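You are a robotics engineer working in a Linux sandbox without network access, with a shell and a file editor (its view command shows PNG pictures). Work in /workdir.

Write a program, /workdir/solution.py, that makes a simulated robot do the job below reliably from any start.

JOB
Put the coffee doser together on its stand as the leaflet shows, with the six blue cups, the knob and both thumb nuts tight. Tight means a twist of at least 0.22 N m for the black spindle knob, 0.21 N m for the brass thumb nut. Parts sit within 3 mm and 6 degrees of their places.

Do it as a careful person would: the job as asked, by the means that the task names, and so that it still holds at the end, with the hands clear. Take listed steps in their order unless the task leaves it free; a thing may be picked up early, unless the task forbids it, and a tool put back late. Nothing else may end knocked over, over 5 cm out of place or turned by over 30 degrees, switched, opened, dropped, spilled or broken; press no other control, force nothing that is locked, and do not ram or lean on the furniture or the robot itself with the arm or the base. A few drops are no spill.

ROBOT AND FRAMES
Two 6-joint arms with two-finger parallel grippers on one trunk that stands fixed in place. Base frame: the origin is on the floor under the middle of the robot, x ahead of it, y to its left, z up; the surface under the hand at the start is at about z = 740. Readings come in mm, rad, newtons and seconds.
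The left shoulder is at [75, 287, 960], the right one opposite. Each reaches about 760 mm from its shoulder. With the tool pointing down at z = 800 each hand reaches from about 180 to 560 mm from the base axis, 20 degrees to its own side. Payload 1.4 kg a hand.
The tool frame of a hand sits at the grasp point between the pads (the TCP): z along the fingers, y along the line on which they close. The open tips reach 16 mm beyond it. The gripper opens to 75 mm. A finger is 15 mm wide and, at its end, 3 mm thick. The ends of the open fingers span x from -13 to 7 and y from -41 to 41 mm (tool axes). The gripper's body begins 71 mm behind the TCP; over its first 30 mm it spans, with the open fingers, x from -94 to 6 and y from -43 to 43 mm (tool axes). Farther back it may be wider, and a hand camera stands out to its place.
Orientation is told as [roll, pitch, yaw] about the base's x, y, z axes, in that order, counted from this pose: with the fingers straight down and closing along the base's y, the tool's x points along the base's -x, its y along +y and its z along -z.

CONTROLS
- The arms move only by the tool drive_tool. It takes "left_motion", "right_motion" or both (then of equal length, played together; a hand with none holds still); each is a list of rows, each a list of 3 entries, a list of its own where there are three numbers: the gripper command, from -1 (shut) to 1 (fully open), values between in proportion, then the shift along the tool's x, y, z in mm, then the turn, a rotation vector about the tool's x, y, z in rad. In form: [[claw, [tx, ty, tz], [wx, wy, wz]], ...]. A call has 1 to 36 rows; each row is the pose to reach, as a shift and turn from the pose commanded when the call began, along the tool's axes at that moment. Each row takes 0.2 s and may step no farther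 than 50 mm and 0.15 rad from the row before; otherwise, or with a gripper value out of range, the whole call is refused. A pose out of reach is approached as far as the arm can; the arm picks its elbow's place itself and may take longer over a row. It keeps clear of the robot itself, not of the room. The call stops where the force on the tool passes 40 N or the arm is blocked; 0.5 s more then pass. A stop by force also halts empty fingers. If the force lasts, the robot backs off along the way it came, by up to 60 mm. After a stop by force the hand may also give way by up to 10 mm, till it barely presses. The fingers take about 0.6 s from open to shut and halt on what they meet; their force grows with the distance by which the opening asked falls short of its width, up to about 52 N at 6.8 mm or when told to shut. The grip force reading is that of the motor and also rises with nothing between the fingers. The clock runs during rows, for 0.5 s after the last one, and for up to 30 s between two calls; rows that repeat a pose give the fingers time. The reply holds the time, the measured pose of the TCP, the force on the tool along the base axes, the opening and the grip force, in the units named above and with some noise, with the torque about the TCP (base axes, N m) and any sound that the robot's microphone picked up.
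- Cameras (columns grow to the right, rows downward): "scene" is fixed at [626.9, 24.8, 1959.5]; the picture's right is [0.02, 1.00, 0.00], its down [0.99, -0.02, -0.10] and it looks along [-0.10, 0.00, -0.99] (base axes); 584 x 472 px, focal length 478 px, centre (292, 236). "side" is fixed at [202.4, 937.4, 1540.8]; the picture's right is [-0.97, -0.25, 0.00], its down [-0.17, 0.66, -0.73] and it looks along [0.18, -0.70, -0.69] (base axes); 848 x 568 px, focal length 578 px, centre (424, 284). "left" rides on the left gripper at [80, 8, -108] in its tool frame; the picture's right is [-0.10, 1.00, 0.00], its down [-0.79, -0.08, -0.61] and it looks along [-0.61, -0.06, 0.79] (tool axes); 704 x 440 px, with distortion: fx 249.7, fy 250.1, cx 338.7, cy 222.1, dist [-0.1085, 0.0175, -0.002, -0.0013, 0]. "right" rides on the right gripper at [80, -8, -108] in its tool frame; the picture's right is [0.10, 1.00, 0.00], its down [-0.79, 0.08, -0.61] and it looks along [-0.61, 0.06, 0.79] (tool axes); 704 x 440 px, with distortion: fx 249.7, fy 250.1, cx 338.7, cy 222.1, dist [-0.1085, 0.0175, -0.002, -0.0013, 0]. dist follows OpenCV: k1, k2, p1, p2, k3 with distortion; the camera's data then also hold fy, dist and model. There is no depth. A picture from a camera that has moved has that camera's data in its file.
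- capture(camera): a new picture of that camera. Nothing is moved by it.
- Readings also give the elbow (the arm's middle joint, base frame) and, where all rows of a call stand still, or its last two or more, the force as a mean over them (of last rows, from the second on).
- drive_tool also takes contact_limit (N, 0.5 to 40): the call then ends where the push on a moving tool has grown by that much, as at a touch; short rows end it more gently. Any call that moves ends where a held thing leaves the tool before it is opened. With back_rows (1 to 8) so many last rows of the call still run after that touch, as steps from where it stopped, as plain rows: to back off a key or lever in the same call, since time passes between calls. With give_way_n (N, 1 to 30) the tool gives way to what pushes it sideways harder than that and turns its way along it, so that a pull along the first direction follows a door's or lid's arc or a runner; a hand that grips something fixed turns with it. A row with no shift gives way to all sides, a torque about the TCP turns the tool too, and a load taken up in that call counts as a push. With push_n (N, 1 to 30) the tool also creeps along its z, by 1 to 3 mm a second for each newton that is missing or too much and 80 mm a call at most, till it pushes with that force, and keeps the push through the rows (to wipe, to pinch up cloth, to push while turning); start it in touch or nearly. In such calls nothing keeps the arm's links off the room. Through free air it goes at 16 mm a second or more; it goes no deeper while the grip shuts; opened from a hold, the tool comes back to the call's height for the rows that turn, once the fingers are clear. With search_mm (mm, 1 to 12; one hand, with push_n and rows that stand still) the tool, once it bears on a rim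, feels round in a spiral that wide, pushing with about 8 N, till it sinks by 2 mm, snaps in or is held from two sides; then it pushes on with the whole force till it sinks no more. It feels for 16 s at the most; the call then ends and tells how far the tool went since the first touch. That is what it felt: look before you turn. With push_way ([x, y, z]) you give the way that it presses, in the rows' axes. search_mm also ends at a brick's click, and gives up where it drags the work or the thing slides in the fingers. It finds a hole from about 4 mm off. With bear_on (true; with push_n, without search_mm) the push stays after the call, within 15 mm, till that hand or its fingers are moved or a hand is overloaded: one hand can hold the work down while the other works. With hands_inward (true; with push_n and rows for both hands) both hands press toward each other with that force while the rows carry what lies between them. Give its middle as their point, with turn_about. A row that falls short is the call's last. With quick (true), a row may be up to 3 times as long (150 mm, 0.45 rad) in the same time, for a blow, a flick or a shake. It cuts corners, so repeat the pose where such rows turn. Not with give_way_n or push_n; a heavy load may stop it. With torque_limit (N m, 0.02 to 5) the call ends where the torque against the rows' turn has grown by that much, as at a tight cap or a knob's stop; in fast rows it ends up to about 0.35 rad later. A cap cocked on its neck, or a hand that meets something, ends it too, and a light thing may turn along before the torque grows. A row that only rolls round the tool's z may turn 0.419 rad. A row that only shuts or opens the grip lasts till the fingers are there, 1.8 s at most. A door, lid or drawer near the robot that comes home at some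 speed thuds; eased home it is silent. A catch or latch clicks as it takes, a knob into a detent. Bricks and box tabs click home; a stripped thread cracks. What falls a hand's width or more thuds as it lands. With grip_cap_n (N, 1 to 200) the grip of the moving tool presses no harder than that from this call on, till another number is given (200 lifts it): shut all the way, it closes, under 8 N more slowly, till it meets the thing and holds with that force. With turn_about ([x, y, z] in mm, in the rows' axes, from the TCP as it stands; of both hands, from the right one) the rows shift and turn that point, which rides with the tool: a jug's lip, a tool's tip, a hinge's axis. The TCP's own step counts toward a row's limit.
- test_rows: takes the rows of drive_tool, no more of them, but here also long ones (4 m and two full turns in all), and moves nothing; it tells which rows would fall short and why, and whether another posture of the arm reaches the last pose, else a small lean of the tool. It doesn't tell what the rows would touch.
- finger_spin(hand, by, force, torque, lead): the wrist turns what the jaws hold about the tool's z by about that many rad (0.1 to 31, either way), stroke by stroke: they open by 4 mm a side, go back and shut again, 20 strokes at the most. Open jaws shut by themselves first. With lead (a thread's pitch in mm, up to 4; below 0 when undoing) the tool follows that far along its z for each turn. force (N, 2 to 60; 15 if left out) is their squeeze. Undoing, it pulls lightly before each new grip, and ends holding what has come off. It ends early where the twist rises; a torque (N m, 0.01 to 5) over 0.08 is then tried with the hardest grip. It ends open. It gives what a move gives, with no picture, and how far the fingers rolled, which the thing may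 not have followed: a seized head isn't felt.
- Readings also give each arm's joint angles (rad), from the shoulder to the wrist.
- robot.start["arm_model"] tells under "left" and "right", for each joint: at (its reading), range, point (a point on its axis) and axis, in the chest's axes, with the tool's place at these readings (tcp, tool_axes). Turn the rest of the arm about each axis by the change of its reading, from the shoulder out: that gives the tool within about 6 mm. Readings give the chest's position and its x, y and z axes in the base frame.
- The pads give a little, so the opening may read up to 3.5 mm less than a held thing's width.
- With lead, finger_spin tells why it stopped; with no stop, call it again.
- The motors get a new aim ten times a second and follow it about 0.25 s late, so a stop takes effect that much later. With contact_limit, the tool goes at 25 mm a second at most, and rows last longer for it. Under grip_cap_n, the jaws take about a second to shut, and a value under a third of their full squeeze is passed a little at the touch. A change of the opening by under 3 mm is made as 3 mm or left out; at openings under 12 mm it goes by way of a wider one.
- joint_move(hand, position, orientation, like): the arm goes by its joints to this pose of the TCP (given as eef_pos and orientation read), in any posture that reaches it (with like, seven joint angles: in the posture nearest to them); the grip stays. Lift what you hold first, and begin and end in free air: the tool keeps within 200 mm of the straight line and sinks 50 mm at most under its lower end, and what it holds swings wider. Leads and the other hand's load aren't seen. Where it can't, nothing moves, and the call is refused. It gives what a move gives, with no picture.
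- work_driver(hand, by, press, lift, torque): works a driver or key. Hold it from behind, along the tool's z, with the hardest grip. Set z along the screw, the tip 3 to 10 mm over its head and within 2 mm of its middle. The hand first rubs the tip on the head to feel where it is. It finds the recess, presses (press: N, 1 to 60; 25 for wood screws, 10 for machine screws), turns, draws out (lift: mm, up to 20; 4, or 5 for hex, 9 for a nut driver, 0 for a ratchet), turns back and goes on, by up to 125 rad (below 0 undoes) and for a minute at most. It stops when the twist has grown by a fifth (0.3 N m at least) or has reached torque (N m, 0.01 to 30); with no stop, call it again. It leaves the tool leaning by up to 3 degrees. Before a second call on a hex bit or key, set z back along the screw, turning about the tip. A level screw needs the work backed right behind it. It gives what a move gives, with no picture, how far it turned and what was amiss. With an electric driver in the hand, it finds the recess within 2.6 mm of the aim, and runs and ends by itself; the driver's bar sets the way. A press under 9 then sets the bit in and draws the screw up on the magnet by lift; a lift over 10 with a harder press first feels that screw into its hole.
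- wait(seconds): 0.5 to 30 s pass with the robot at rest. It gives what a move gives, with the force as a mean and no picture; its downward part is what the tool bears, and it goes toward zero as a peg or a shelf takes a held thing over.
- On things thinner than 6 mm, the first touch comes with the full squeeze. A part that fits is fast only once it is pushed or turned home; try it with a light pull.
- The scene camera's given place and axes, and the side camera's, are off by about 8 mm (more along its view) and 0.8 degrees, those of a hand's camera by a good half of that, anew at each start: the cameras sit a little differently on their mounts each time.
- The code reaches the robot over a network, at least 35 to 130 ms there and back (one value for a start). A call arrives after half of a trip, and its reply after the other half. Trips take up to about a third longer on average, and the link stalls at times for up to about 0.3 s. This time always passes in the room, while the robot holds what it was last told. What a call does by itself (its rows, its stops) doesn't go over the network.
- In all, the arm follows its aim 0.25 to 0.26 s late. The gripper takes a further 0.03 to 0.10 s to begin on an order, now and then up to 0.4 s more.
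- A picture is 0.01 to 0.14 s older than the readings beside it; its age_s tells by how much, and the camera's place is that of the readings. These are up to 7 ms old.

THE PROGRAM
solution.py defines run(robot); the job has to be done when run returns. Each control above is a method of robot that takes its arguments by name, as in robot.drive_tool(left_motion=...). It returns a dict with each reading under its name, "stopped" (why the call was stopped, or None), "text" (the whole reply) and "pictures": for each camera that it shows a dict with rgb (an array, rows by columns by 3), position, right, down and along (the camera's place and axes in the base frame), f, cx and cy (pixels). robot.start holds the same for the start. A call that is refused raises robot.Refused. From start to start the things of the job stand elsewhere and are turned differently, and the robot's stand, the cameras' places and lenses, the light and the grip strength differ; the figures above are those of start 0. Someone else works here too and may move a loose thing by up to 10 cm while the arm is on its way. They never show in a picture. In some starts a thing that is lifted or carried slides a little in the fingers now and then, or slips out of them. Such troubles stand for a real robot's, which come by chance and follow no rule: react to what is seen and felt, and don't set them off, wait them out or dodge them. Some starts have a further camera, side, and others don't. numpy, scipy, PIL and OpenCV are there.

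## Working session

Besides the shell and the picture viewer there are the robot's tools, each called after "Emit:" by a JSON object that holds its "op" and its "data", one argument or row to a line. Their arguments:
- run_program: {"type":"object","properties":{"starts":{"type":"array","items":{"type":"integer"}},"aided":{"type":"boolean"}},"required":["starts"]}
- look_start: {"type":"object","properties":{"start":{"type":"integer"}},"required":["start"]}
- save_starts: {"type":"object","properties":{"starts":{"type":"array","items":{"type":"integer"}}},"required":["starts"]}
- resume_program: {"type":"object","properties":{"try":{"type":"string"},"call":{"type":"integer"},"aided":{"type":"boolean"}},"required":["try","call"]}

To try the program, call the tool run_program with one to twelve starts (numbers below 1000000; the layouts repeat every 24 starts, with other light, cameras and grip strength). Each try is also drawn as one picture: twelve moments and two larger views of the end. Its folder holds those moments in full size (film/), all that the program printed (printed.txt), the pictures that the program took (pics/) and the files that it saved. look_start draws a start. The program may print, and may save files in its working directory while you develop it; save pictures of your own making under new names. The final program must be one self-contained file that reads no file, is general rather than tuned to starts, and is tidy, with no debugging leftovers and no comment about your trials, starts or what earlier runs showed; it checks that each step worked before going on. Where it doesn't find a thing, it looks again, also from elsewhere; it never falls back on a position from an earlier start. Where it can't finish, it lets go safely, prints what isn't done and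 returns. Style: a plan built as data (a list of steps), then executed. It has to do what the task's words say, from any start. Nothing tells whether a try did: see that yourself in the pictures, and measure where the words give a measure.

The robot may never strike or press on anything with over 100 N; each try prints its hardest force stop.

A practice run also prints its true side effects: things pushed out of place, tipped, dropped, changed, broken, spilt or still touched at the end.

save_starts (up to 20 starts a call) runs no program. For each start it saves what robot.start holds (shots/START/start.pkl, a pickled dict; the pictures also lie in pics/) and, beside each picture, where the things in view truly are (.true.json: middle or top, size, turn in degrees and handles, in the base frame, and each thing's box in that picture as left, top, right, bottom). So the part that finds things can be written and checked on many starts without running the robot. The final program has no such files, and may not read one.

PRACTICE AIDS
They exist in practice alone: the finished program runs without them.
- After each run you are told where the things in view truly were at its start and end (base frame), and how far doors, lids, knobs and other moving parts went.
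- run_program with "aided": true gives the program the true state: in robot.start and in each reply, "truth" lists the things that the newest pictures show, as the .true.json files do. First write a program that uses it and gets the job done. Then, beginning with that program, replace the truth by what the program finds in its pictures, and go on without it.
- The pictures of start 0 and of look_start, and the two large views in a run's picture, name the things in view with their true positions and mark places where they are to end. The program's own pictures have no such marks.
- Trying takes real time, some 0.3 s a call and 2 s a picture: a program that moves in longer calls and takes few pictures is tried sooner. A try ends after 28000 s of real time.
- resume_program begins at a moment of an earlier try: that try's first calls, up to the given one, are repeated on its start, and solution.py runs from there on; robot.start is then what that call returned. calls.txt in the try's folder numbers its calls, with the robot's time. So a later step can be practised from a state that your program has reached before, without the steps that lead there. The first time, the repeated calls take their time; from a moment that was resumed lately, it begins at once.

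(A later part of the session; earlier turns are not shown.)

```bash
        if doubt[3:, 3:].trace() > 0.02 ** 2:
            view.pose = inv(lock_on(view, [thing for thing in near if thing is not arm.held], camera, doubt)) @ camera
        if arm.held:
            arm.held.pose = view.pose @ inv(arm.mount) @ inv(arm.hold)
        support, information = adjust(view, near, doubts, doubt, others=[t for t in self.things if t not in near])
        firm = [thing for thing in near if thing.state in ('fixed', 'placed') and thing in support]
        quality = share(support, firm) if sum(len(support[thing]) for thing in firm) > 80 else None
        fit = Fit(quality, view.pose, {thing: thing.pose for thing in support}, support, information)
        view.pose = camera
        for thing in near:
            thing.pose = before[thing]
        return fit

    def look(self, arm, doubts=None, view=None):
        """Takes a picture with the hand's camera and learns from it the hand's pose and those of the things in sight."""
        for patient in (True, False):
            view, doubt = view or self.hand_view(arm), arm.camera_doubt()
            if arm.held:
                self.follow_slide(arm, view)
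            fit = self.fit_view(arm, view, doubts or {}, doubt)
            if fit.quality is not None and fit.quality < 0.55:
                wide = self.fit_view(arm, view, doubts or {}, doubt + ASTRAY)
                print('   wide', fit.quality, wide.quality)  #dbg
                fit = wide if (wide.quality or 0) > fit.quality + 0.06 else fit
            surprise = between(view.pose, fit.camera)
            if not patient or surprise @ np.linalg.solve(doubt + ASTRAY / 16, surprise) < 16:
                break
            print('   surprise', surprise * [1, 1, 1, 1e3, 1e3, 1e3])  #dbg
            arm.rest(3.0)
            view = None
        predicted = view.pose  #dbg
        view.pose, view.support = fit.camera, fit.support
        seen = [thing for thing in fit.poses if share(fit.support, [thing]) > (0.3 if thing.name == 'hopper' else 0.4)]
        for thing in seen:
            thing.pose = fit.poses[thing]
        if arm.held in seen:
            arm.hold = inv(arm.held.pose) @ view.pose @ inv(arm.mount)
        if any(thing is not arm.held for thing in seen):
            arm.learn(view.pose, fit.information)
        DEBUG.look(self, arm, view, predicted)  #dbg
        return view
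E
python3 - <<'E'
s=open('/workdir/src/g_planner.py').read()
s=s[:s.index('# ---------------------------------------------------------------- choosing grasps')]
s+='''# ---------------------------------------------------------------- choosing grasps

# width: what the pads meet.  tip: the fingertips' height over the part's foot.  top: where the gripped face ends.
# room: how much wider the fingers pass.  mass is in kg.
# spots: the ways to grip, as x and y on the part, extra height, roll in degrees, and cost.
Grip = namedtuple('Grip', 'width tip top room mass spots')
CENTRE = [(0, 0, 0, 0, 0)]
GRIPS = {
    'plate': Grip(26.0, 12.5, 22.0, 9, 0.26, CENTRE),
    'rotor': Grip(37.8, 14.0, 36.0, 9, 0.33, CENTRE),
    'cup': Grip(32.8, 17.0, 36.0, 8, 0.02, CENTRE + [(0, 0, 10, 0, 1)]),
    'disc': Grip(31.4, 9.5, 24.0, 9, 0.26, CENTRE),
    'spacer': Grip(21.2, 20.0, 45.0, 9, 0.02, CENTRE + [(0, 0, 13, 0, 1)]),
    'knob': Grip(39.0, 7.0, 21.0, 11, 0.03, CENTRE + [(0, 0, 5, 0, 1)]),
    'bridge': Grip(46.2, 2.5, 12.0, 8, 0.3, [(x, 0, 0, roll, abs(x) / 25 + abs(roll) / 4)
                                              for x in (-45, -32, -20, 20) for roll in (-4, 0, 4)]),
    'nut': Grip(27.6, 3.5, 15.0, 10, 0.05, CENTRE + [(0, 0, 3, 0, 1)]),
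    'hopper': Grip(3.0, 68.0, 84.0, 17, 0.05, [(0, 39, 0, 0, 0), (0, -39, 0, 0, 0)]),
    'lid': Grip(22.4, 15.0, 31.0, 10, 0.05, CENTRE + [(0, 0, 7, 0, 1)]),
}
LEANS = np.array([8, 16, 23, 30, 35, 40, 44, 48, 52, 56, 59, 62]) * DEG
YAWS = np.arange(36) * 10 * DEG
Grasp = namedtuple('Grasp', 'cost thing arm hold goal')


def holds_of(name):
    """The tool's poses in the part's frame, by lean, spot and yaw."""
    grip, poses = GRIPS[name], []
    for lean, (x, y, z, roll, _) in product(LEANS, grip.spots):
        R = turn(0, roll * DEG) @ pointing(0, lean)
        lowest = min(apply(R @ finger, [PAD_BACK, TIP])[:, 2].min() for finger in finger_frames(grip.width))
        ahead, aside, _ = apply(R, [(-1, 0, 14.6 - (grip.top - grip.tip - z) / 2)])[0]
        poses.append(turn(2, YAWS) @ shift(x - ahead, y - aside, grip.tip + z - lowest) @ R)
    return np.reshape(poses, (len(LEANS), len(grip.spots), len(YAWS), 4, 4))


def hold_costs(arm, name):
    """What each hold costs in itself: infinite where the hand is in the part's way."""
    grip = GRIPS[name]
    costs = ((LEANS[:, None, None] - 20 * DEG) / (25 * DEG)) ** 2 + np.array(grip.spots)[:, 4:] + 0 * YAWS
    if name == 'bridge':
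        costs[..., np.arange(36) % 18 > 0] = np.inf
    if name != 'hopper':
        points, room = hand_cloud(arm, grip.width + grip.room, 4.0)
        gaps = Thing(name, np.eye(4)).distance(apply(holds_of(name)[:, :, 0], points)) - room
        costs[gaps.min(-1) < 0] = np.inf
    return costs


def reach_costs(arm, tools, rise):
    """What these poses cost the arm if it has to get so much higher too: infinite where it can't."""
    q = arm.joints_for(tools)
    margin = np.minimum(arm.margin(q), arm.margin(arm.joints_for(shift(z=rise) @ tools)) + 0.02)
    costs = 4 * np.exp(-np.maximum(margin, 0) / 0.12) + 0.5 * q[..., 5] ** 2 + 0.5 * (q[..., 4] - 1.57) ** 2
    return np.where(margin > 0.03, costs, np.inf)


def place_costs(arm, name, pose, things, rise, wanted=True):
    """What each hold costs with the part at this pose: infinite where it is out of reach or hits something."""
    tools, grip = pose @ holds_of(name), GRIPS[name]
    costs = np.where(wanted, reach_costs(arm, tools, rise), np.inf)
    fits = np.isfinite(costs)
    if fits.any():
        near = [thing for thing in things if norm(thing.middle() - origin(pose)) < thing.size + 300]
        gaps = clearance(arm, arm.joints_for(tools[fits]), grip.width + grip.room, near)
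        crowding = 4 * np.exp(-gaps[:, 1:] / 3).sum(1) + 2 * np.exp(-gaps[:, 0] / 3)
        costs[fits] += np.where(gaps.min(1) > 0.5, crowding, np.inf)
    return costs


def turned_costs(costs):
    """The costs of the holds for each turn of the part in place."""
    return np.array([np.roll(costs, -k, -1) for k in range(len(YAWS))])


def like_turns(name):
    """For each turn of a part: 0 if it leaves the part looking the same, else infinite."""
    return np.where(np.arange(len(YAWS)) % (round(KINDS[name].period / YAWS[1]) or 1) == 0, 0, np.inf)


def best_grasp(thing, arm, at_start, at_goal, goal, turn_costs):
    """The cheapest hold that serves at both ends, where the part may end turned at these costs."""
    total = at_start + turned_costs(at_goal) + turn_costs[:, None, None, None]
    k, *index = np.unravel_index(total.argmin(), total.shape)
    return Grasp(total.min(), thing, arm, holds_of(thing.name)[tuple(index)], goal @ turn(2, YAWS[k]))


def free_spots(bench, view, thing):
    """Places on the table with room for the part, and what its nearness to other things costs there at each turn."""
    spots = np.vstack([grid(200, 640, -520, 560, 35), origin(thing.pose)[:2]])
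    poses = shift(*spots.T, TABLE)[:, None] @ turn(2, YAWS if thing.name == 'bridge' else YAWS[:1])
    rim = outline(thing.solids, UP * 1e4, thing.size / 5)[0] * [1, 1, 0]
    points = apply(poses, np.vstack([rim, rim / 2, rim + 14 * unit(rim)]) + 2 * UP)
    gaps = np.min([other.distance(points + UP * other.waist * (other.name == 'hopper')).min(-1)
                   for other in bench.others(thing)], 0)
    bare = (view.colour_score('table', view.pixels(points)) > 0.5) | (thing.distance(points) < 12)
    costs = np.where((gaps > 0) & (bare.mean(-1) > 0.95), 3 * np.exp(-gaps / 15), np.inf)
    return [(pose[0], cost + 0 * YAWS) for pose, cost in zip(poses, costs) if np.isfinite(cost).any()]


def best_stopover(bench, view, thing, at_start, at_goal):
    """The cheapest way to a place on the table from which the part can go to its goal in a new hold.

    `at_start` and `at_goal` hold each arm's costs; without `at_goal` any place will do."""
    name, holds = thing.name, holds_of(thing.name)

    def plan(pose, turn_costs, at_stop):
        if at_goal:
            turn_costs = turn_costs + np.min([(turned_costs(at_stop[arm]) + at_goal[arm]).min((1, 2, 3)) for arm in at_goal], 0)
        return min((best_grasp(thing, arm, at_start[arm], at_stop[arm], pose, turn_costs) for arm in at_start), key=cost_of)

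    def roughly(spot):
        return plan(*spot, {arm: reach_costs(arm, spot[0] @ holds, 0) for arm in bench.arms}).cost

    plans = [plan(*spot, {arm: place_costs(arm, name, spot[0], bench.others(thing), 30) for arm in bench.arms})
             for spot in sorted(free_spots(bench, view, thing), key=roughly)[:5]]
    return min(plans, key=cost_of, default=Grasp(np.inf, thing, None, None, None))


def cost_of(grasp):
    return grasp.cost
'''
s=s.replace('''        if near.any():
            distance[near]''','''        if near.any():
            P[..., 2] = np.where(P[..., 2] > thing.low, np.maximum(P[..., 2], thing.waist), P[..., 2])
            distance[near]''')
s=s.replace('''def within_reach(arm, T):''','''def within_reach(arm, T, margin=0.06):''').replace("fits = joint_margin(arm.joints_for(poses)) > 0.06","fits = arm.margin(arm.joints_for(poses)) > margin")
open('/workdir/src/g_planner.py','w').write(s)
E
cat > src/i_handling.py <<'E'


# ---------------------------------------------------------------- taking and placing

SLANTS = np.array([0, 4, 8, 12, 16, 20]) * DEG
NO_PUSH = np.zeros(6)


def raised(T, height):
    return shift(z=height) @ T


def part_pose(arm):
    return arm.pose() @ inv(arm.hold)


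def misfit(arm, goal):
    return between(goal, part_pose(arm))


def over(thing, hold, height):
    """The tool's pose with the fingertips so high over the part's top."""
    return raised(thing.pose @ hold, thing.high - GRIPS[thing.name].tip + height)


def confirm(bench, view, thing):
    """Makes sure that the part and its neighbours stand where they are thought to."""
    for other in bench.things:
        near = norm(other.middle() - thing.middle()) < 70 + other.reach + thing.reach
        if other.state == 'loose' and near and other not in bench.doubted and bench.shows(view, other) is False:
            found = bench.find(view, other.name, origin(other.pose)[:2] + grid(-21, 21, -21, 21, 3), without=other)
            bench.doubted.add(other)
            if not found:
                raise Trouble(f'the {other.name} is not where it was')
            other.pose = shift(*(origin(found[0].pose) - origin(other.pose))[:2]) @ other.pose


def reach_for(bench, thing, arm, hold):
    """Brings the open fingers round the part."""
    grip, yaw = GRIPS[thing.name], yaw_of(thing.pose)
    arm.opening = min(grip.width + grip.room + 16, OPEN)
    travel(bench, arm, within_reach(arm, over(thing, hold, 30)))
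    confirm(bench, bench.look(arm), thing)
    if not thing.kind.period:
        thing.pose = thing.pose @ turn(2, yaw - yaw_of(thing.pose))
    above = within_reach(arm, over(thing, hold, 4), 0.02)
    path = [*arm.line(above, 12), *arm.line(raised(thing.pose @ hold, 1.5), 7, above)]
    arm.drive(path, grip.width + grip.room + 4)
    view = bench.look(arm, {thing: spread(1, 1, 0, 0, 0, 0.02)} if thing.state == 'loose' else None)
    if not thing.kind.period:
        thing.pose = thing.pose @ turn(2, yaw - yaw_of(thing.pose))
    print('   settle', arm.settle(thing.pose @ hold, apply(inv(hold), [(0, 0, grip.tip)])[0], 1.0, 3), between(arm.pose(), thing.pose @ hold) * [1, 1, 1, 1e3, 1e3, 1e3])  #dbg
    return view


def pick(bench, grasp):
    thing, arm, grip = grasp.thing, grasp.arm, GRIPS[grasp.thing.name]
    print('** pick', thing.name, origin(thing.pose), arm.hand, 'cost %.1f lean %.0f yaw %.0f -> %.0f' % (grasp.cost, np.degrees(np.arccos(-grasp.hold[2, 2])), wrap(yaw_of(thing.pose @ grasp.hold @ DOWN)) / DEG, wrap(yaw_of(grasp.goal @ grasp.hold @ DOWN)) / DEG), origin(grasp.hold), 'to', origin(grasp.goal), 'tilt %.0f t %.0f' % (tilt_of(grasp.goal) / DEG, bench.robot.t))  #dbg
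    reach_for(bench, thing, arm, grasp.hold)
    arm.set_fingers(0.0)
    print('   gap', arm.gap, arm.reply[arm.hand + '_grasp_force'])  #dbg
    if abs(arm.gap - grip.width + 1) > 5:
        raise Trouble(f'the fingers have missed the {thing.name}')
    thing.state, arm.held, arm.hold, arm.least_gap = 'held', thing, inv(thing.pose) @ arm.pose(), arm.gap - 6
    bench.look(arm)
    print('   hold', between(grasp.hold, arm.hold) * [1, 1, 1, 1e3, 1e3, 1e3])  #dbg
    arm.load = grip.mass
    arm.drive(arm.line(within_reach(arm, raised(arm.pose(), 45), 0.02), 10))


def bring(bench, arm, goal, mouth):
    """Carries the held part to just above the level, `mouth` mm over its goal, where it first meets something."""
    hold = arm.hold  #dbg
    travel(bench, arm, within_reach(arm, raised(goal, mouth + 18) @ arm.hold, 0.0))
    if bench.shows(bench.look(arm), arm.held) is False: print('   NOT SHOWN')  #dbg
    arm.drive(arm.line(raised(goal, mouth + 4) @ arm.hold, 5))
    bench.look(arm)
    print('   slid', between(hold, arm.hold) * [1, 1, 1, 1e3, 1e3, 1e3])  #dbg


def wiggle(arm, part, radius, twist, force, rows=20):
    """Presses the held part down while it circles round this pose and turns to and fro."""
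    u = np.arange(1, rows + 1) / rows
    a, size = 2 * np.pi * u * rows / 8, np.minimum(1.3 * u + 0.2, 1) * (u < 0.95)
    poses = shift(radius * size * np.cos(a), radius * size * np.sin(a)) @ part @ turn(2, twist * size * np.sin(0.7 * a))
    arm.drive(arm.joints_for(poses @ arm.hold), wrench=[0, 0, -force, 0, 0, 0])


def lower(bench, arm, goal, mouth, twist, within):
    """Lowers the held part into its place.  Where it hangs, it is wiggled, or lifted and set down a little aside."""
    aside, stuck, random = np.zeros(2), 0, np.random.default_rng(bench.attempt)
    while stuck < 18:
        miss = misfit(arm, goal)
        print('   at', miss[:3], miss[3:] * 1e3, arm.reply[arm.hand + '_ft_force'], arm.gap)  #dbg
        if miss[2] < within:
            return
        level = max(miss[2] - 10, -3)
        target = shift(*aside) @ goal @ turn(2, twist * np.sin(2.1 * stuck) * min(stuck / 4, 1))
        arm.drive(arm.line(raised(target, level) @ arm.hold, 3, raised(target, miss[2]) @ arm.hold), wrench=NO_PUSH)
        height = misfit(arm, goal)[2]
        if height < within or height - level < 4:
            aside = aside * 0.5
            continue
        bench.look(arm)
        stuck, miss = stuck + 1, misfit(arm, goal)
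        print('   stuck', miss * [1, 1, 1, 1e3, 1e3, 1e3], aside)  #dbg
        if miss[2] < within:
            return
        if stuck % 3 == 2:
            wiggle(arm, raised(goal, miss[2] - 1), 2.0 + 0.15 * stuck, twist, 1.5)
            if misfit(arm, goal)[2] < miss[2] - 2:
                continue
        aside = np.clip(aside - 0.5 * miss[:2], -2.5, 2.5) + random.normal(size=2) * min(0.15 * stuck, 1.0)
        arm.drive(arm.line(shift(*aside, miss[2] + 3) @ goal @ arm.hold, 3), wrench=NO_PUSH)
    arm.drive(arm.line(raised(goal, mouth + 15) @ arm.hold, 5), wrench=NO_PUSH)
    raise Trouble(f'the {arm.held.name} does not go in')


def let_go(arm, state):
    """Opens the fingers and draws them off the part."""
    thing, hold, grip = arm.held, arm.hold, GRIPS[arm.held.name]
    arm.load = 0.0
    arm.drive([arm.q], rest=0)
    thing.pose, thing.state, arm.held = part_pose(arm), state, None
    arm.set_fingers(grip.width + grip.room + 2)
    arm.drive(arm.line(within_reach(arm, over(thing, hold, 25), 0.02), 10))


def set_down(bench, arm, place):
    thing = arm.held
    bring(bench, arm, place, 4)
    arm.drive(arm.line(raised(place, -2.5) @ arm.hold, 2.5), wrench=NO_PUSH)
    print('   down', misfit(arm, place) * [1, 1, 1, 1e3, 1e3, 1e3])  #dbg
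    let_go(arm, 'loose')
    thing.pose = upright(*origin(thing.pose)[:2], TABLE, yaw_of(thing.pose))
    bench.look(arm)


def slanted(goal, mouth, slant):
    """Where a part that is out of reach when level is let go: tipped toward the robot, just caught on its rods."""
    return raised(goal, mouth - 8) @ turn(0, -slant) if slant else goal


def fetch(bench, name, goal, mouth):
    """Picks up such a part in a hold that serves at the goal, after a stop on the table if that is better."""
    for stops_left in (2, 1, 0):
        parts, grasps, at_goal = loose_parts(bench, name), [], {}
        own = {arm: hold_costs(arm, name) for arm in bench.arms}
        at_start = {part: {arm: own[arm] + place_costs(arm, name, part.pose, bench.others(part), 25, own[arm] < np.inf)
                           for arm in bench.arms} for part in parts}
        things = bench.others(parts[0]) if len(parts) == 1 else bench.things
        for slant, arm in product(SLANTS if name == 'bridge' else [0], bench.arms):
            end = slanted(goal, mouth, slant)
            costs = place_costs(arm, name, end, things, (8 if slant else mouth) + 8, own[arm] < np.inf) + slant / (2.5 * DEG)
            grasps += [best_grasp(part, arm, at_start[part][arm], costs, end, like_turns(name)) for part in parts]
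            costs = (turned_costs(costs) + like_turns(name)[:, None, None, None]).min(0) + own[arm]
            at_goal[arm] = np.minimum(costs, at_goal.get(arm, np.inf))
        grasp = min(grasps, key=cost_of)
        part = min(parts, key=lambda part: min(costs.min() for costs in at_start[part].values()))
        least = sum(min(costs.min() for costs in end.values()) for end in (at_start[part], at_goal)) + STOP_COST
        if stops_left and least + 2 < grasp.cost:
            stop = best_stopover(bench, clear_view(bench), part, at_start[part], at_goal)
            print('   direct %.1f stop %.1f' % (grasp.cost, stop.cost))  #dbg
            if stop.cost + STOP_COST < grasp.cost:
                pick(bench, stop)
                set_down(bench, stop.arm, stop.goal)
                continue
        if grasp.cost == np.inf:
            raise Trouble(f'no hand can take the {name} to its place')
        pick(bench, grasp)
        return grasp


STOP_COST = 3.0


def loose_parts(bench, name):
    if not bench.all(name, 'loose'):
        hunt(bench, name)
    return bench.all(name, 'loose')


def put_on(bench, step):
    """Puts a part on the stand.  Gives the part."""
    goal = bench.one('stand').pose @ step.place
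    grasp = fetch(bench, step.part, goal, step.mouth)
    arm, thing, level = grasp.arm, grasp.thing, tilt_of(grasp.goal) < DEG
    mouth = step.mouth if level else 8
    bring(bench, arm, grasp.goal, mouth)
    lower(bench, arm, grasp.goal, mouth, step.twist * DEG, step.within if level else 3.5)
    let_go(arm, 'placed')
    thing.pose = goal
    view = bench.look(arm, {thing: spread(0.7, 0.7, 1.5, 0.01, 0.01, 0.02)})
    print('   end', between(goal, thing.pose) * [1, 1, 1, 1e3, 1e3, 1e3], bench.shows(view, thing), DEBUG.truth(bench, thing.name)[:6])  #dbg
    return thing
E
cat > src/j_screwing.py <<'E'


# ---------------------------------------------------------------- screwing

PITCH = {'knob': 1.5, 'nut': 1.25}
TIGHT = 0.42        # N m as read: the twist asked for, with room for the friction in the readings


def best_stroke(bench, thing, seat):
    """The arm, the hold and the first and last yaw for long and easy strokes."""
    strokes = []
    for arm in bench.arms:
        costs = (hold_costs(arm, thing.name) + place_costs(arm, thing.name, seat, bench.others(thing), 15))[:, 0]
        for steps in range(2, 14):
            runs = np.array([np.roll(costs, k, -1) for k in range(steps + 1)])
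            total = (runs.max(0) + runs.mean(0)) / 2 + 60 / steps
            lean, first = np.unravel_index(total.argmin(), total.shape)
            strokes.append((total.min(), arm, holds_of(thing.name)[lean, 0, 0], YAWS[first], YAWS[first] - steps * YAWS[1]))
    cost, *stroke = min(strokes, key=lambda stroke: stroke[0])
    print('** stroke', stroke[0].hand, 'cost %.1f lean %.0f' % (cost, np.degrees(np.arccos(-stroke[1][2, 2]))), np.array(stroke[2:]) / DEG, 't', bench.robot.t)  #dbg
    if cost == np.inf:
        raise Trouble(f'no hand can turn the {thing.name}')
    return stroke


class Screwing:
    """Turns a knob or nut down stroke by stroke, about its own axis, with the hand leaning as its reach needs."""

    def __init__(self, bench, thing, seat):
        self.bench, self.thing, self.seat, self.grip = bench, thing, seat, GRIPS[thing.name]
        self.arm, self.hold, self.first, self.last = best_stroke(bench, thing, seat)
        self.height = max(between(seat, thing.pose)[2], 0)

    def tool(self, yaw, height):
        return self.seat @ upright(0, 0, height, yaw) @ self.hold

    def yaw(self):
        middle = (self.first + self.last) / 2
        return middle + wrap(yaw_of(inv(self.seat) @ self.arm.pose() @ inv(self.hold)) - middle)

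    def swing(self, start, end, step, drop=0.0):
        """The path of readings from one yaw to another, at about `step` rad a row."""
        u = eased(int(abs(end - start) / step) + 2)
        return self.arm.joints_for(self.tool(start + (end - start) * u, self.height - drop * u))

    def measure(self):
        self.thing.pose = raised(self.seat, self.height)
        self.bench.look(self.arm, {self.thing: spread(0.3, 0.3, 1.0, 0.005, 0.005, 0)})
        print('   height %.1f seen' % self.height, between(self.seat, self.thing.pose)[:3], misfit_tool(self))  #dbg
        self.height = max(between(self.seat, self.thing.pose)[2], 0)

    def turn_down(self):
        """One stroke.  Tells whether it met resistance."""
        lead = PITCH[self.thing.name] / (2 * np.pi)
        path = self.swing(self.first, self.last, 0.06 if self.height < 1.3 else 0.11, lead * (self.first - self.last))
        try:
            self.arm.drive(path, 0.0, [0, 0, -1, 0, 0, 0], rest=0, torque_limit=0.2)
            met = False
        except Trouble as e:
            print('   met', e)  #dbg
            met = True
        print('   stroke yaw %.0f gap %.1f' % (self.yaw() / DEG, self.arm.gap), self.arm.reply[self.arm.hand + '_ft_force'], self.arm.reply[self.arm.hand + '_moment'], misfit_tool(self))  #dbg
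        if self.arm.gap < self.grip.width - 7:
            raise Trouble(f'the fingers have missed the {self.thing.name}')
        self.height = max(self.height - lead * (self.first - self.yaw()), 0)
        return met

    def go_back(self):
        self.arm.drive(self.swing(self.yaw(), self.first, 0.11), self.grip.width + self.grip.room + 2, rest=1)

    def tighten(self):
        """Turns on in small steps and gives the twist that it ends with."""
        yaw, twists = self.first, []
        self.arm.set_fingers(0.0)
        while yaw > self.last and len(twists) < 20:
            yaw -= 2.5 * DEG
            self.arm.drive(self.arm.joints_for(self.tool(yaw, self.height)[None]), wrench=NO_PUSH, rest=3)
            twists.append(self.arm.reply[self.arm.hand + '_moment'][2])
            print('   twist', twists[-1], 'yaw %.1f' % ((self.yaw() - self.first) / DEG), (self.arm.aim - self.arm.q) * 1e3, self.arm.reply[self.arm.hand + '_ft_force'], self.arm.gap)  #dbg
            if twists[-1] > TIGHT or (len(twists) > 7 and twists[-1] < 0.17):
                break
        self.arm.drive([self.arm.q], wrench=NO_PUSH, rest=0)
        return np.mean(sorted(twists)[-2:])

    def run(self):
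        self.thing.pose = raised(self.seat, self.height)
        reach_for(self.bench, self.thing, self.arm, turn(2, self.first) @ self.hold)
        for count in range(1, int(12 * 2 * np.pi / (self.first - self.last))):
            met = self.turn_down()
            self.go_back()
            if met or count % 4 == 0:
                self.measure()
            if met and self.tighten() > TIGHT - 0.07:
                break
            if met:
                self.go_back()
        else:
            raise Trouble(f'the {self.thing.name} does not get tight')
        self.arm.set_fingers(self.grip.width + self.grip.room + 2)
        self.measure()
        self.arm.drive(self.arm.line(within_reach(self.arm, raised(self.arm.pose(), 40), 0.02), 10))
        if self.height > 2.5:
            raise Trouble(f'the {self.thing.name} is stuck above its seat')


def misfit_tool(s): return between(s.tool(s.yaw(), s.height), s.arm.pose()) * [1, 1, 1, 1e3, 1e3, 1e3]  #dbg
def screw_down(bench, step):
    seat = bench.one('stand').pose @ step.place
    thing = min(bench.all(step.part, 'placed'), key=lambda thing: norm(thing.middle() - origin(seat)))
    Screwing(bench, thing, seat).run()
    print('   tight', DEBUG.truth(bench, thing.name))  #dbg
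E
cat > src/k_plan.py <<'E'


# ---------------------------------------------------------------- the plan

# place: where the part is to end, in the stand's frame.  mouth: how far over that it first meets something.
# twist: by how many degrees it is turned to and fro where it hangs.  within: how near its place it has to get.
Step = namedtuple('Step', 'action part place mouth twist within', defaults=(0, 0, 1.2))
PLAN = [
    Step(put_on, 'plate', upright(0, 0, 45), 84, 2),
    Step(put_on, 'rotor', upright(0, 0, 55), 74, 4),
    *[Step(put_on, 'cup', upright(*pocket, 55), 8) for pocket in POCKETS[[0, 1, 5, 2, 4, 3]]],
    Step(put_on, 'disc', upright(0, 0, 91), 38, 4),
    *[Step(put_on, 'spacer', upright(*post, 58), 70) for post in POSTS],
    Step(put_on, 'knob', upright(0, 0, 121), 8, 0, 4),
    Step(screw_down, 'knob', upright(0, 0, 115)),
    Step(put_on, 'bridge', upright(52, 0, 103, 90 * DEG), 25, 0.5),
    *[step for post in POSTS for step in (Step(put_on, 'nut', upright(*post, 121), 7, 0, 3),
                                          Step(screw_down, 'nut', upright(*post, 115)))],
    Step(put_on, 'hopper', upright(52, 0, 102), 13, 0, 2),
    Step(put_on, 'lid', upright(52, 0, 179), 7, 0, 2),
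]


def recover(bench):
    """Gets both hands empty and out of the way, and finds out how things stand."""
    for arm in bench.arms:
        if arm.held and not arm.grips():
            bench.things.remove(arm.held)
            arm.held, arm.load = None, 0.0
        if arm.held:
            put_aside(bench, arm)
        elif arm.opening < arm.gap + 3:
            arm.set_fingers(min(arm.gap + 12, OPEN))
        if not parked(arm):
            arm.drive(arm.line(within_reach(arm, raised(arm.pose(), 40), 0.02), 8))
    for arm in bench.arms:
        park(bench, arm)
        arm.anchor()
    bench.survey()


def put_aside(bench, arm):
    thing = arm.held
    thing.pose = part_pose(arm)
    hold = between(holds_of(thing.name), arm.hold)
    distance = norm(hold[..., :3]) + 100 * norm(hold[..., 3:])
    stop = best_stopover(bench, bench.overview(), thing, {arm: np.where(distance == distance.min(), 0, np.inf)}, None)
    if stop.cost == np.inf:
        raise Trouble(f'there is no room to put the {thing.name} down')
    set_down(bench, arm, stop.goal)


def attempt(bench, action, *arguments):
    """Tries an action a few times and tells whether it has worked."""
    for bench.attempt in range(5):
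        try:
            if bench.attempt:
                recover(bench)
            action(bench, *arguments)
            return True
        except Trouble as trouble:
            print('Trouble:', trouble)
    return False


def run(robot):
    bench, steps = Bench(robot), list(PLAN)
    if attempt(bench, prepare):
        while steps and attempt(bench, steps[0].action, steps[0]):
            steps.pop(0)
            DEBUG.save(bench, 's%02d' % (len(PLAN) - len(steps)))  #dbg
    attempt(bench, recover)
    for step in steps:
        print('Not done:', step.action.__name__.replace('_', ' '), 'the', step.part)
E
cat > src/h_skills.py <<'E'


# ---------------------------------------------------------------- getting about and getting ready

def parking_pose(arm):
    return shift(*shoulder(arm.side)) @ turn(2, arm.side * 83 * DEG) @ shift(260, 0, 70) @ pointing(0, 12 * DEG)


def parked(arm):
    return norm(origin(arm.pose()) - origin(parking_pose(arm))) < 60


def park(bench, arm):
    if not parked(arm):
        arm.drive(route(arm, parking_pose(arm), bench.things))


def travel(bench, arm, goal):
    for other in bench.arms:
        if other is not arm:
            park(bench, other)
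    arm.drive(route(arm, goal, bench.things))


def clear_view(bench):
    """A picture of the scene with both arms out of the way."""
    for arm in bench.arms:
        park(bench, arm)
    return bench.overview()


def hunt(bench, name):
    """Looks for a missing part with the scene camera, then with the hands' cameras from over the table."""
    for arm in bench.arms:
        park(bench, arm)
    bench.survey()
    for arm, yaw in product(bench.arms, (-45, -10, 25)):
        if bench.all(name, 'loose'):
            return
        arm.opening = OPEN
        pose = upright(*shoulder(arm.side), arm.side * yaw * DEG) @ shift(400, 0, 50) @ pointing(0, 12 * DEG)
        travel(bench, arm, within_reach(arm, pose, 0.2))
        x, y, _ = origin(pose)
        bench.things += bench.find(bench.look(arm), name, grid(max(x - 250, 170), x + 330, y - 280, y + 280, 4))
    if not bench.all(name, 'loose'):
        raise Trouble(f'the {name} is nowhere to be seen')


def calibrate(bench, arm):
    """Looks at the stand from several postures, to learn where the camera sits and how the arm's readings err."""
    stand = origin(bench.one('stand').pose)
    towards = np.arctan2(*(stand - shoulder(arm.side))[1::-1])
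    for i, (ahead, aside, height, yaw, lean) in enumerate([
            (-30, 0, 250, 0, 12), (-40, 90, 200, -35, 30), (-130, 0, 150, 0, 35), (-40, -90, 200, 35, 30),
            (-150, -120, 130, 50, 8), (-150, 120, 130, -50, 8), (20, 0, 190, 0, 42)]):
        pose = upright(*stand, towards) @ shift(ahead, aside, height) @ pointing(yaw * DEG, lean * DEG)
        travel(bench, arm, within_reach(arm, pose, 0.2 if i else 0.3))
        view = None
        if i == 0:
            arm.rest(1.5)
            view = bench.hand_view(arm)
            arm.mount = view.mount = find_mount(view, arm.mount)
            view.pose = arm.pose() @ arm.mount
            print('   mount', between(nominal_mount(arm.side), arm.mount) * [1, 1, 1, 1e3, 1e3, 1e3])  #dbg
        view = bench.look(arm, view=view)
        if i == 0:
            bench.table_colours[arm.hand] = view.measure_table(bench.things)


def prepare(bench):
    bench.things = [Thing('platform', np.eye(4))]
    for arm in bench.arms:
        park(bench, arm)
        arm.anchor()
    bench.scene_pose = None
    bench.take_stock(bench.overview())
    if not bench.all('stand'):
        raise Trouble('the stand is nowhere to be seen')
    for arm in bench.arms[::-1]:
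        calibrate(bench, arm)
    bench.one('platform').pose = shift(*np.mean([arm.flaws[24:26] for arm in bench.arms], 0))
    DEBUG.save(bench, 'ready')  #dbg
E
python3 - <<'E'
exec(open('/workdir/dev/ed.py').read())
import os; os.chdir('/workdir')
sub('src/f_bench.py',"self.scene_pose, self.doubted = None, set()","self.scene_pose, self.doubted, self.attempt = None, set(), 0")
sub('dev/debug.py',"(t.name[:3],v) for t,v in view.support.items()","(t.name[:3],v.mean()) for t,v in view.support.items()","tc=bench.table_colours,","tc=bench.table_colours,sp=bench.scene_pose,","        bench.table_colours=st['tc']\n","        bench.table_colours=st['tc']; bench.scene_pose=st.get('sp')\n")
E
cat > tmp/p5.py <<'E'
# dry planning of all layouts
exec(open('/workdir/tmp/scn.py').read())
err=float(sys.argv[1]); which=eval(sys.argv[2])
class V:
    def pixels(s,P): return P
    def colour_score(s,c,P): return 1.0*(P[...,0]>s.edge)*(P[...,1]<600)
for s in which:
    b=Bench(Fake(s)); b.robot.t=0; b.things=[Thing('platform',np.eye(4))]+[Thing(n,p) for n,p in LAY[s]]
    S=b.one('stand').pose; v=V(); v.edge=S[0,3]-273
    for a in b.arms:
        a.pose_at=(lambda a:lambda q:twisted(chain(a.side,q)[0],np.r_[0,0,0,turn(2,-a.side*0.4)[:3,:3]@[0,err,0]]))(a)
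    out=[]
    def clear_view(b): return v
    def hunt(b,n): raise Trouble('none')
    def pick(b,g):
        g.arm.held=g.thing; out.append('%s:%s%.0f/%.0f%s'%(g.thing.name[:3],g.arm.hand[0],g.cost,np.degrees(np.arccos(-g.hold[2,2])),'~%.0f,%.0f'%(tilt_of(g.goal)/DEG,norm(origin(g.hold)[:2])) if g.thing.name=='bridge' else ''))
    def set_down(b,arm,pl): arm.held.pose=pl; arm.held=None; out[-1]+='>(%.0f,%.0f)'%tuple(origin(pl)[:2])
    t0=time.time()
    for st in PLAN:
        goal=S@st.place
        try:
          with contextlib.redirect_stdout(io.StringIO()):
            if st.action is put_on:
                g=fetch(b,st.part,goal,st.mouth); g.thing.pose=goal; g.thing.state='placed'; g.arm.held=None; last=g.thing
            else:
                last.pose=goal; k=best_stroke(b,last,goal); out.append('[%s%.0f/%.0f]'%(k[0].hand[0],(k[2]-k[3])/DEG,np.degrees(np.arccos(-k[1][2,2]))))
        except Trouble as e:
            out.append('!!'+st.part+' '+str(e)[:8]); l=b.all(st.part,'loose')
            last=l[0] if l else Thing(st.part,goal); last.pose=goal; last.state='placed'
    print(s,'%.0fs'%(time.time()-t0),' '.join(out),flush=True)
E
timeout 560 python3 tmp/p5.py 0 "[0,1,12,14]" & timeout 560 python3 tmp/p5.py 0 "[18,19,22,4]"; wait
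```

```text
18 66s pla:l1/35 rot:l1/35 cup:l2/35 cup:l1/30 cup:r1/40 cup:r1/40 cup:r1/30 cup:r1/30 dis:l1/35 spa:l1/35 spa:r1/44 !!knob no hand  [l110/40] bri:r12/52~12,53 nut:l1/35 [l110/44] nut:r2/40 [r90/52] hop:r2/52 lid:r7/59
0 82s pla:l1/23 rot:l0/23 cup:l0/23 cup:l1/23 cup:l1/23 cup:l1/35 cup:r1/35 cup:r1/40 dis:l1/23 spa:l0/23 spa:l1/30 kno:l3/44 [l130/23] bri:l6/30~4,38 nut:l1/23 [l130/30] nut:l1/30 [l110/40] hop:r3/59 lid:r5/59
1 85s pla:l2/23 rot:l0/23 cup:l1/23 cup:l1/23 cup:r1/35 cup:r2/44 cup:r1/30 cup:r2/48 dis:l0/23 spa:l0/30 spa:r1/40 kno:l0/23 [l130/23] bri:l6/35~4,38 nut:l1/23 [l120/30] nut:l2/35 [l100/44] hop:r3/59 lid:r3/52
19 113s pla:l1/23 rot:l1/8 cup:l0/16 cup:l1/35 cup:r1/23 cup:r1/30 cup:l3/35 cup:r4/44 dis:l0/23 spa:l0/16 spa:r1/23 kno:r4/52 [l130/16] bri:r4/40~0,27 nut:l1/23 [l130/16] nut:l7/52 [l130/23] hop:l1/23 lid:r2/40
12 63s pla:l1/35 rot:l1/35 cup:l3/40 cup:l2/44 cup:r1/35 cup:r1/35 cup:r0/30 cup:r2/48 dis:l1/35 spa:l1/40 spa:r1/40 kno:l1/35 [l100/44] bri:r12/44~12,40 nut:l2/35 [l100/48] nut:r2/40 [r100/48] hop:r2/48 lid:r2/52
22 87s pla:l1/30 rot:l1/30 cup:l1/30 cup:l1/30 cup:r2/52 cup:l3/52 cup:r1/44 !!cup no hand  dis:l1/30 spa:l1/35 spa:l2/40 kno:l0/30 [l130/35] bri:l11/35~12,38 nut:l1/30 [l110/40] nut:l2/40 [l80/44] hop:l3/62 lid:r2/35>(340,5) lid:l1/40
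14 69s pla:l3/23 rot:l0/23 cup:l0/23 cup:l1/23 cup:l1/35 cup:l1/35 cup:r2/44 cup:r5/59 dis:l1/23 spa:l1/35 !!spacer no hand  kno:l0/23 [l130/23] bri:l6/30~4,38 nut:l1/23 [l130/30] nut:r7/52 [l110/40] hop:l2/52 lid:r5/59
4 90s pla:l1/30 rot:l0/23 cup:l0/23 cup:l1/23 cup:l1/16 cup:l0/23 cup:r1/44 cup:r2/48 dis:l0/23 spa:l0/23 spa:l1/30 kno:l1/30 [l130/23] bri:l6/23~4,37 nut:l1/23 [l130/30] nut:l1/30 [l120/35] hop:l1/44 lid:r1/23>(305,40) lid:l1/30
```

```bash
cd /workdir; ls; wc -l src/* dev/*
```

```text
dev
pics
runs
shots
solution.py
src
start0
tmp
   157 src/a_geometry.py
   137 src/b_solids.py
   120 src/c_parts.py
   318 src/d_vision.py
   212 src/e_arm.py
   175 src/f_bench.py
   202 src/g_planner.py
    82 src/h_skills.py
   195 src/i_handling.py
   111 src/j_screwing.py
    74 src/k_plan.py
   113 dev/ba.py
    36 dev/base.py
     5 dev/build.py
    51 dev/debug.py
     5 dev/ed.py
    36 dev/kin.py
    23 dev/lib.py
    18 dev/mont.py
    15 dev/plot.py
    35 dev/shapes.py
   199 dev/vis.py
  2319 total
```

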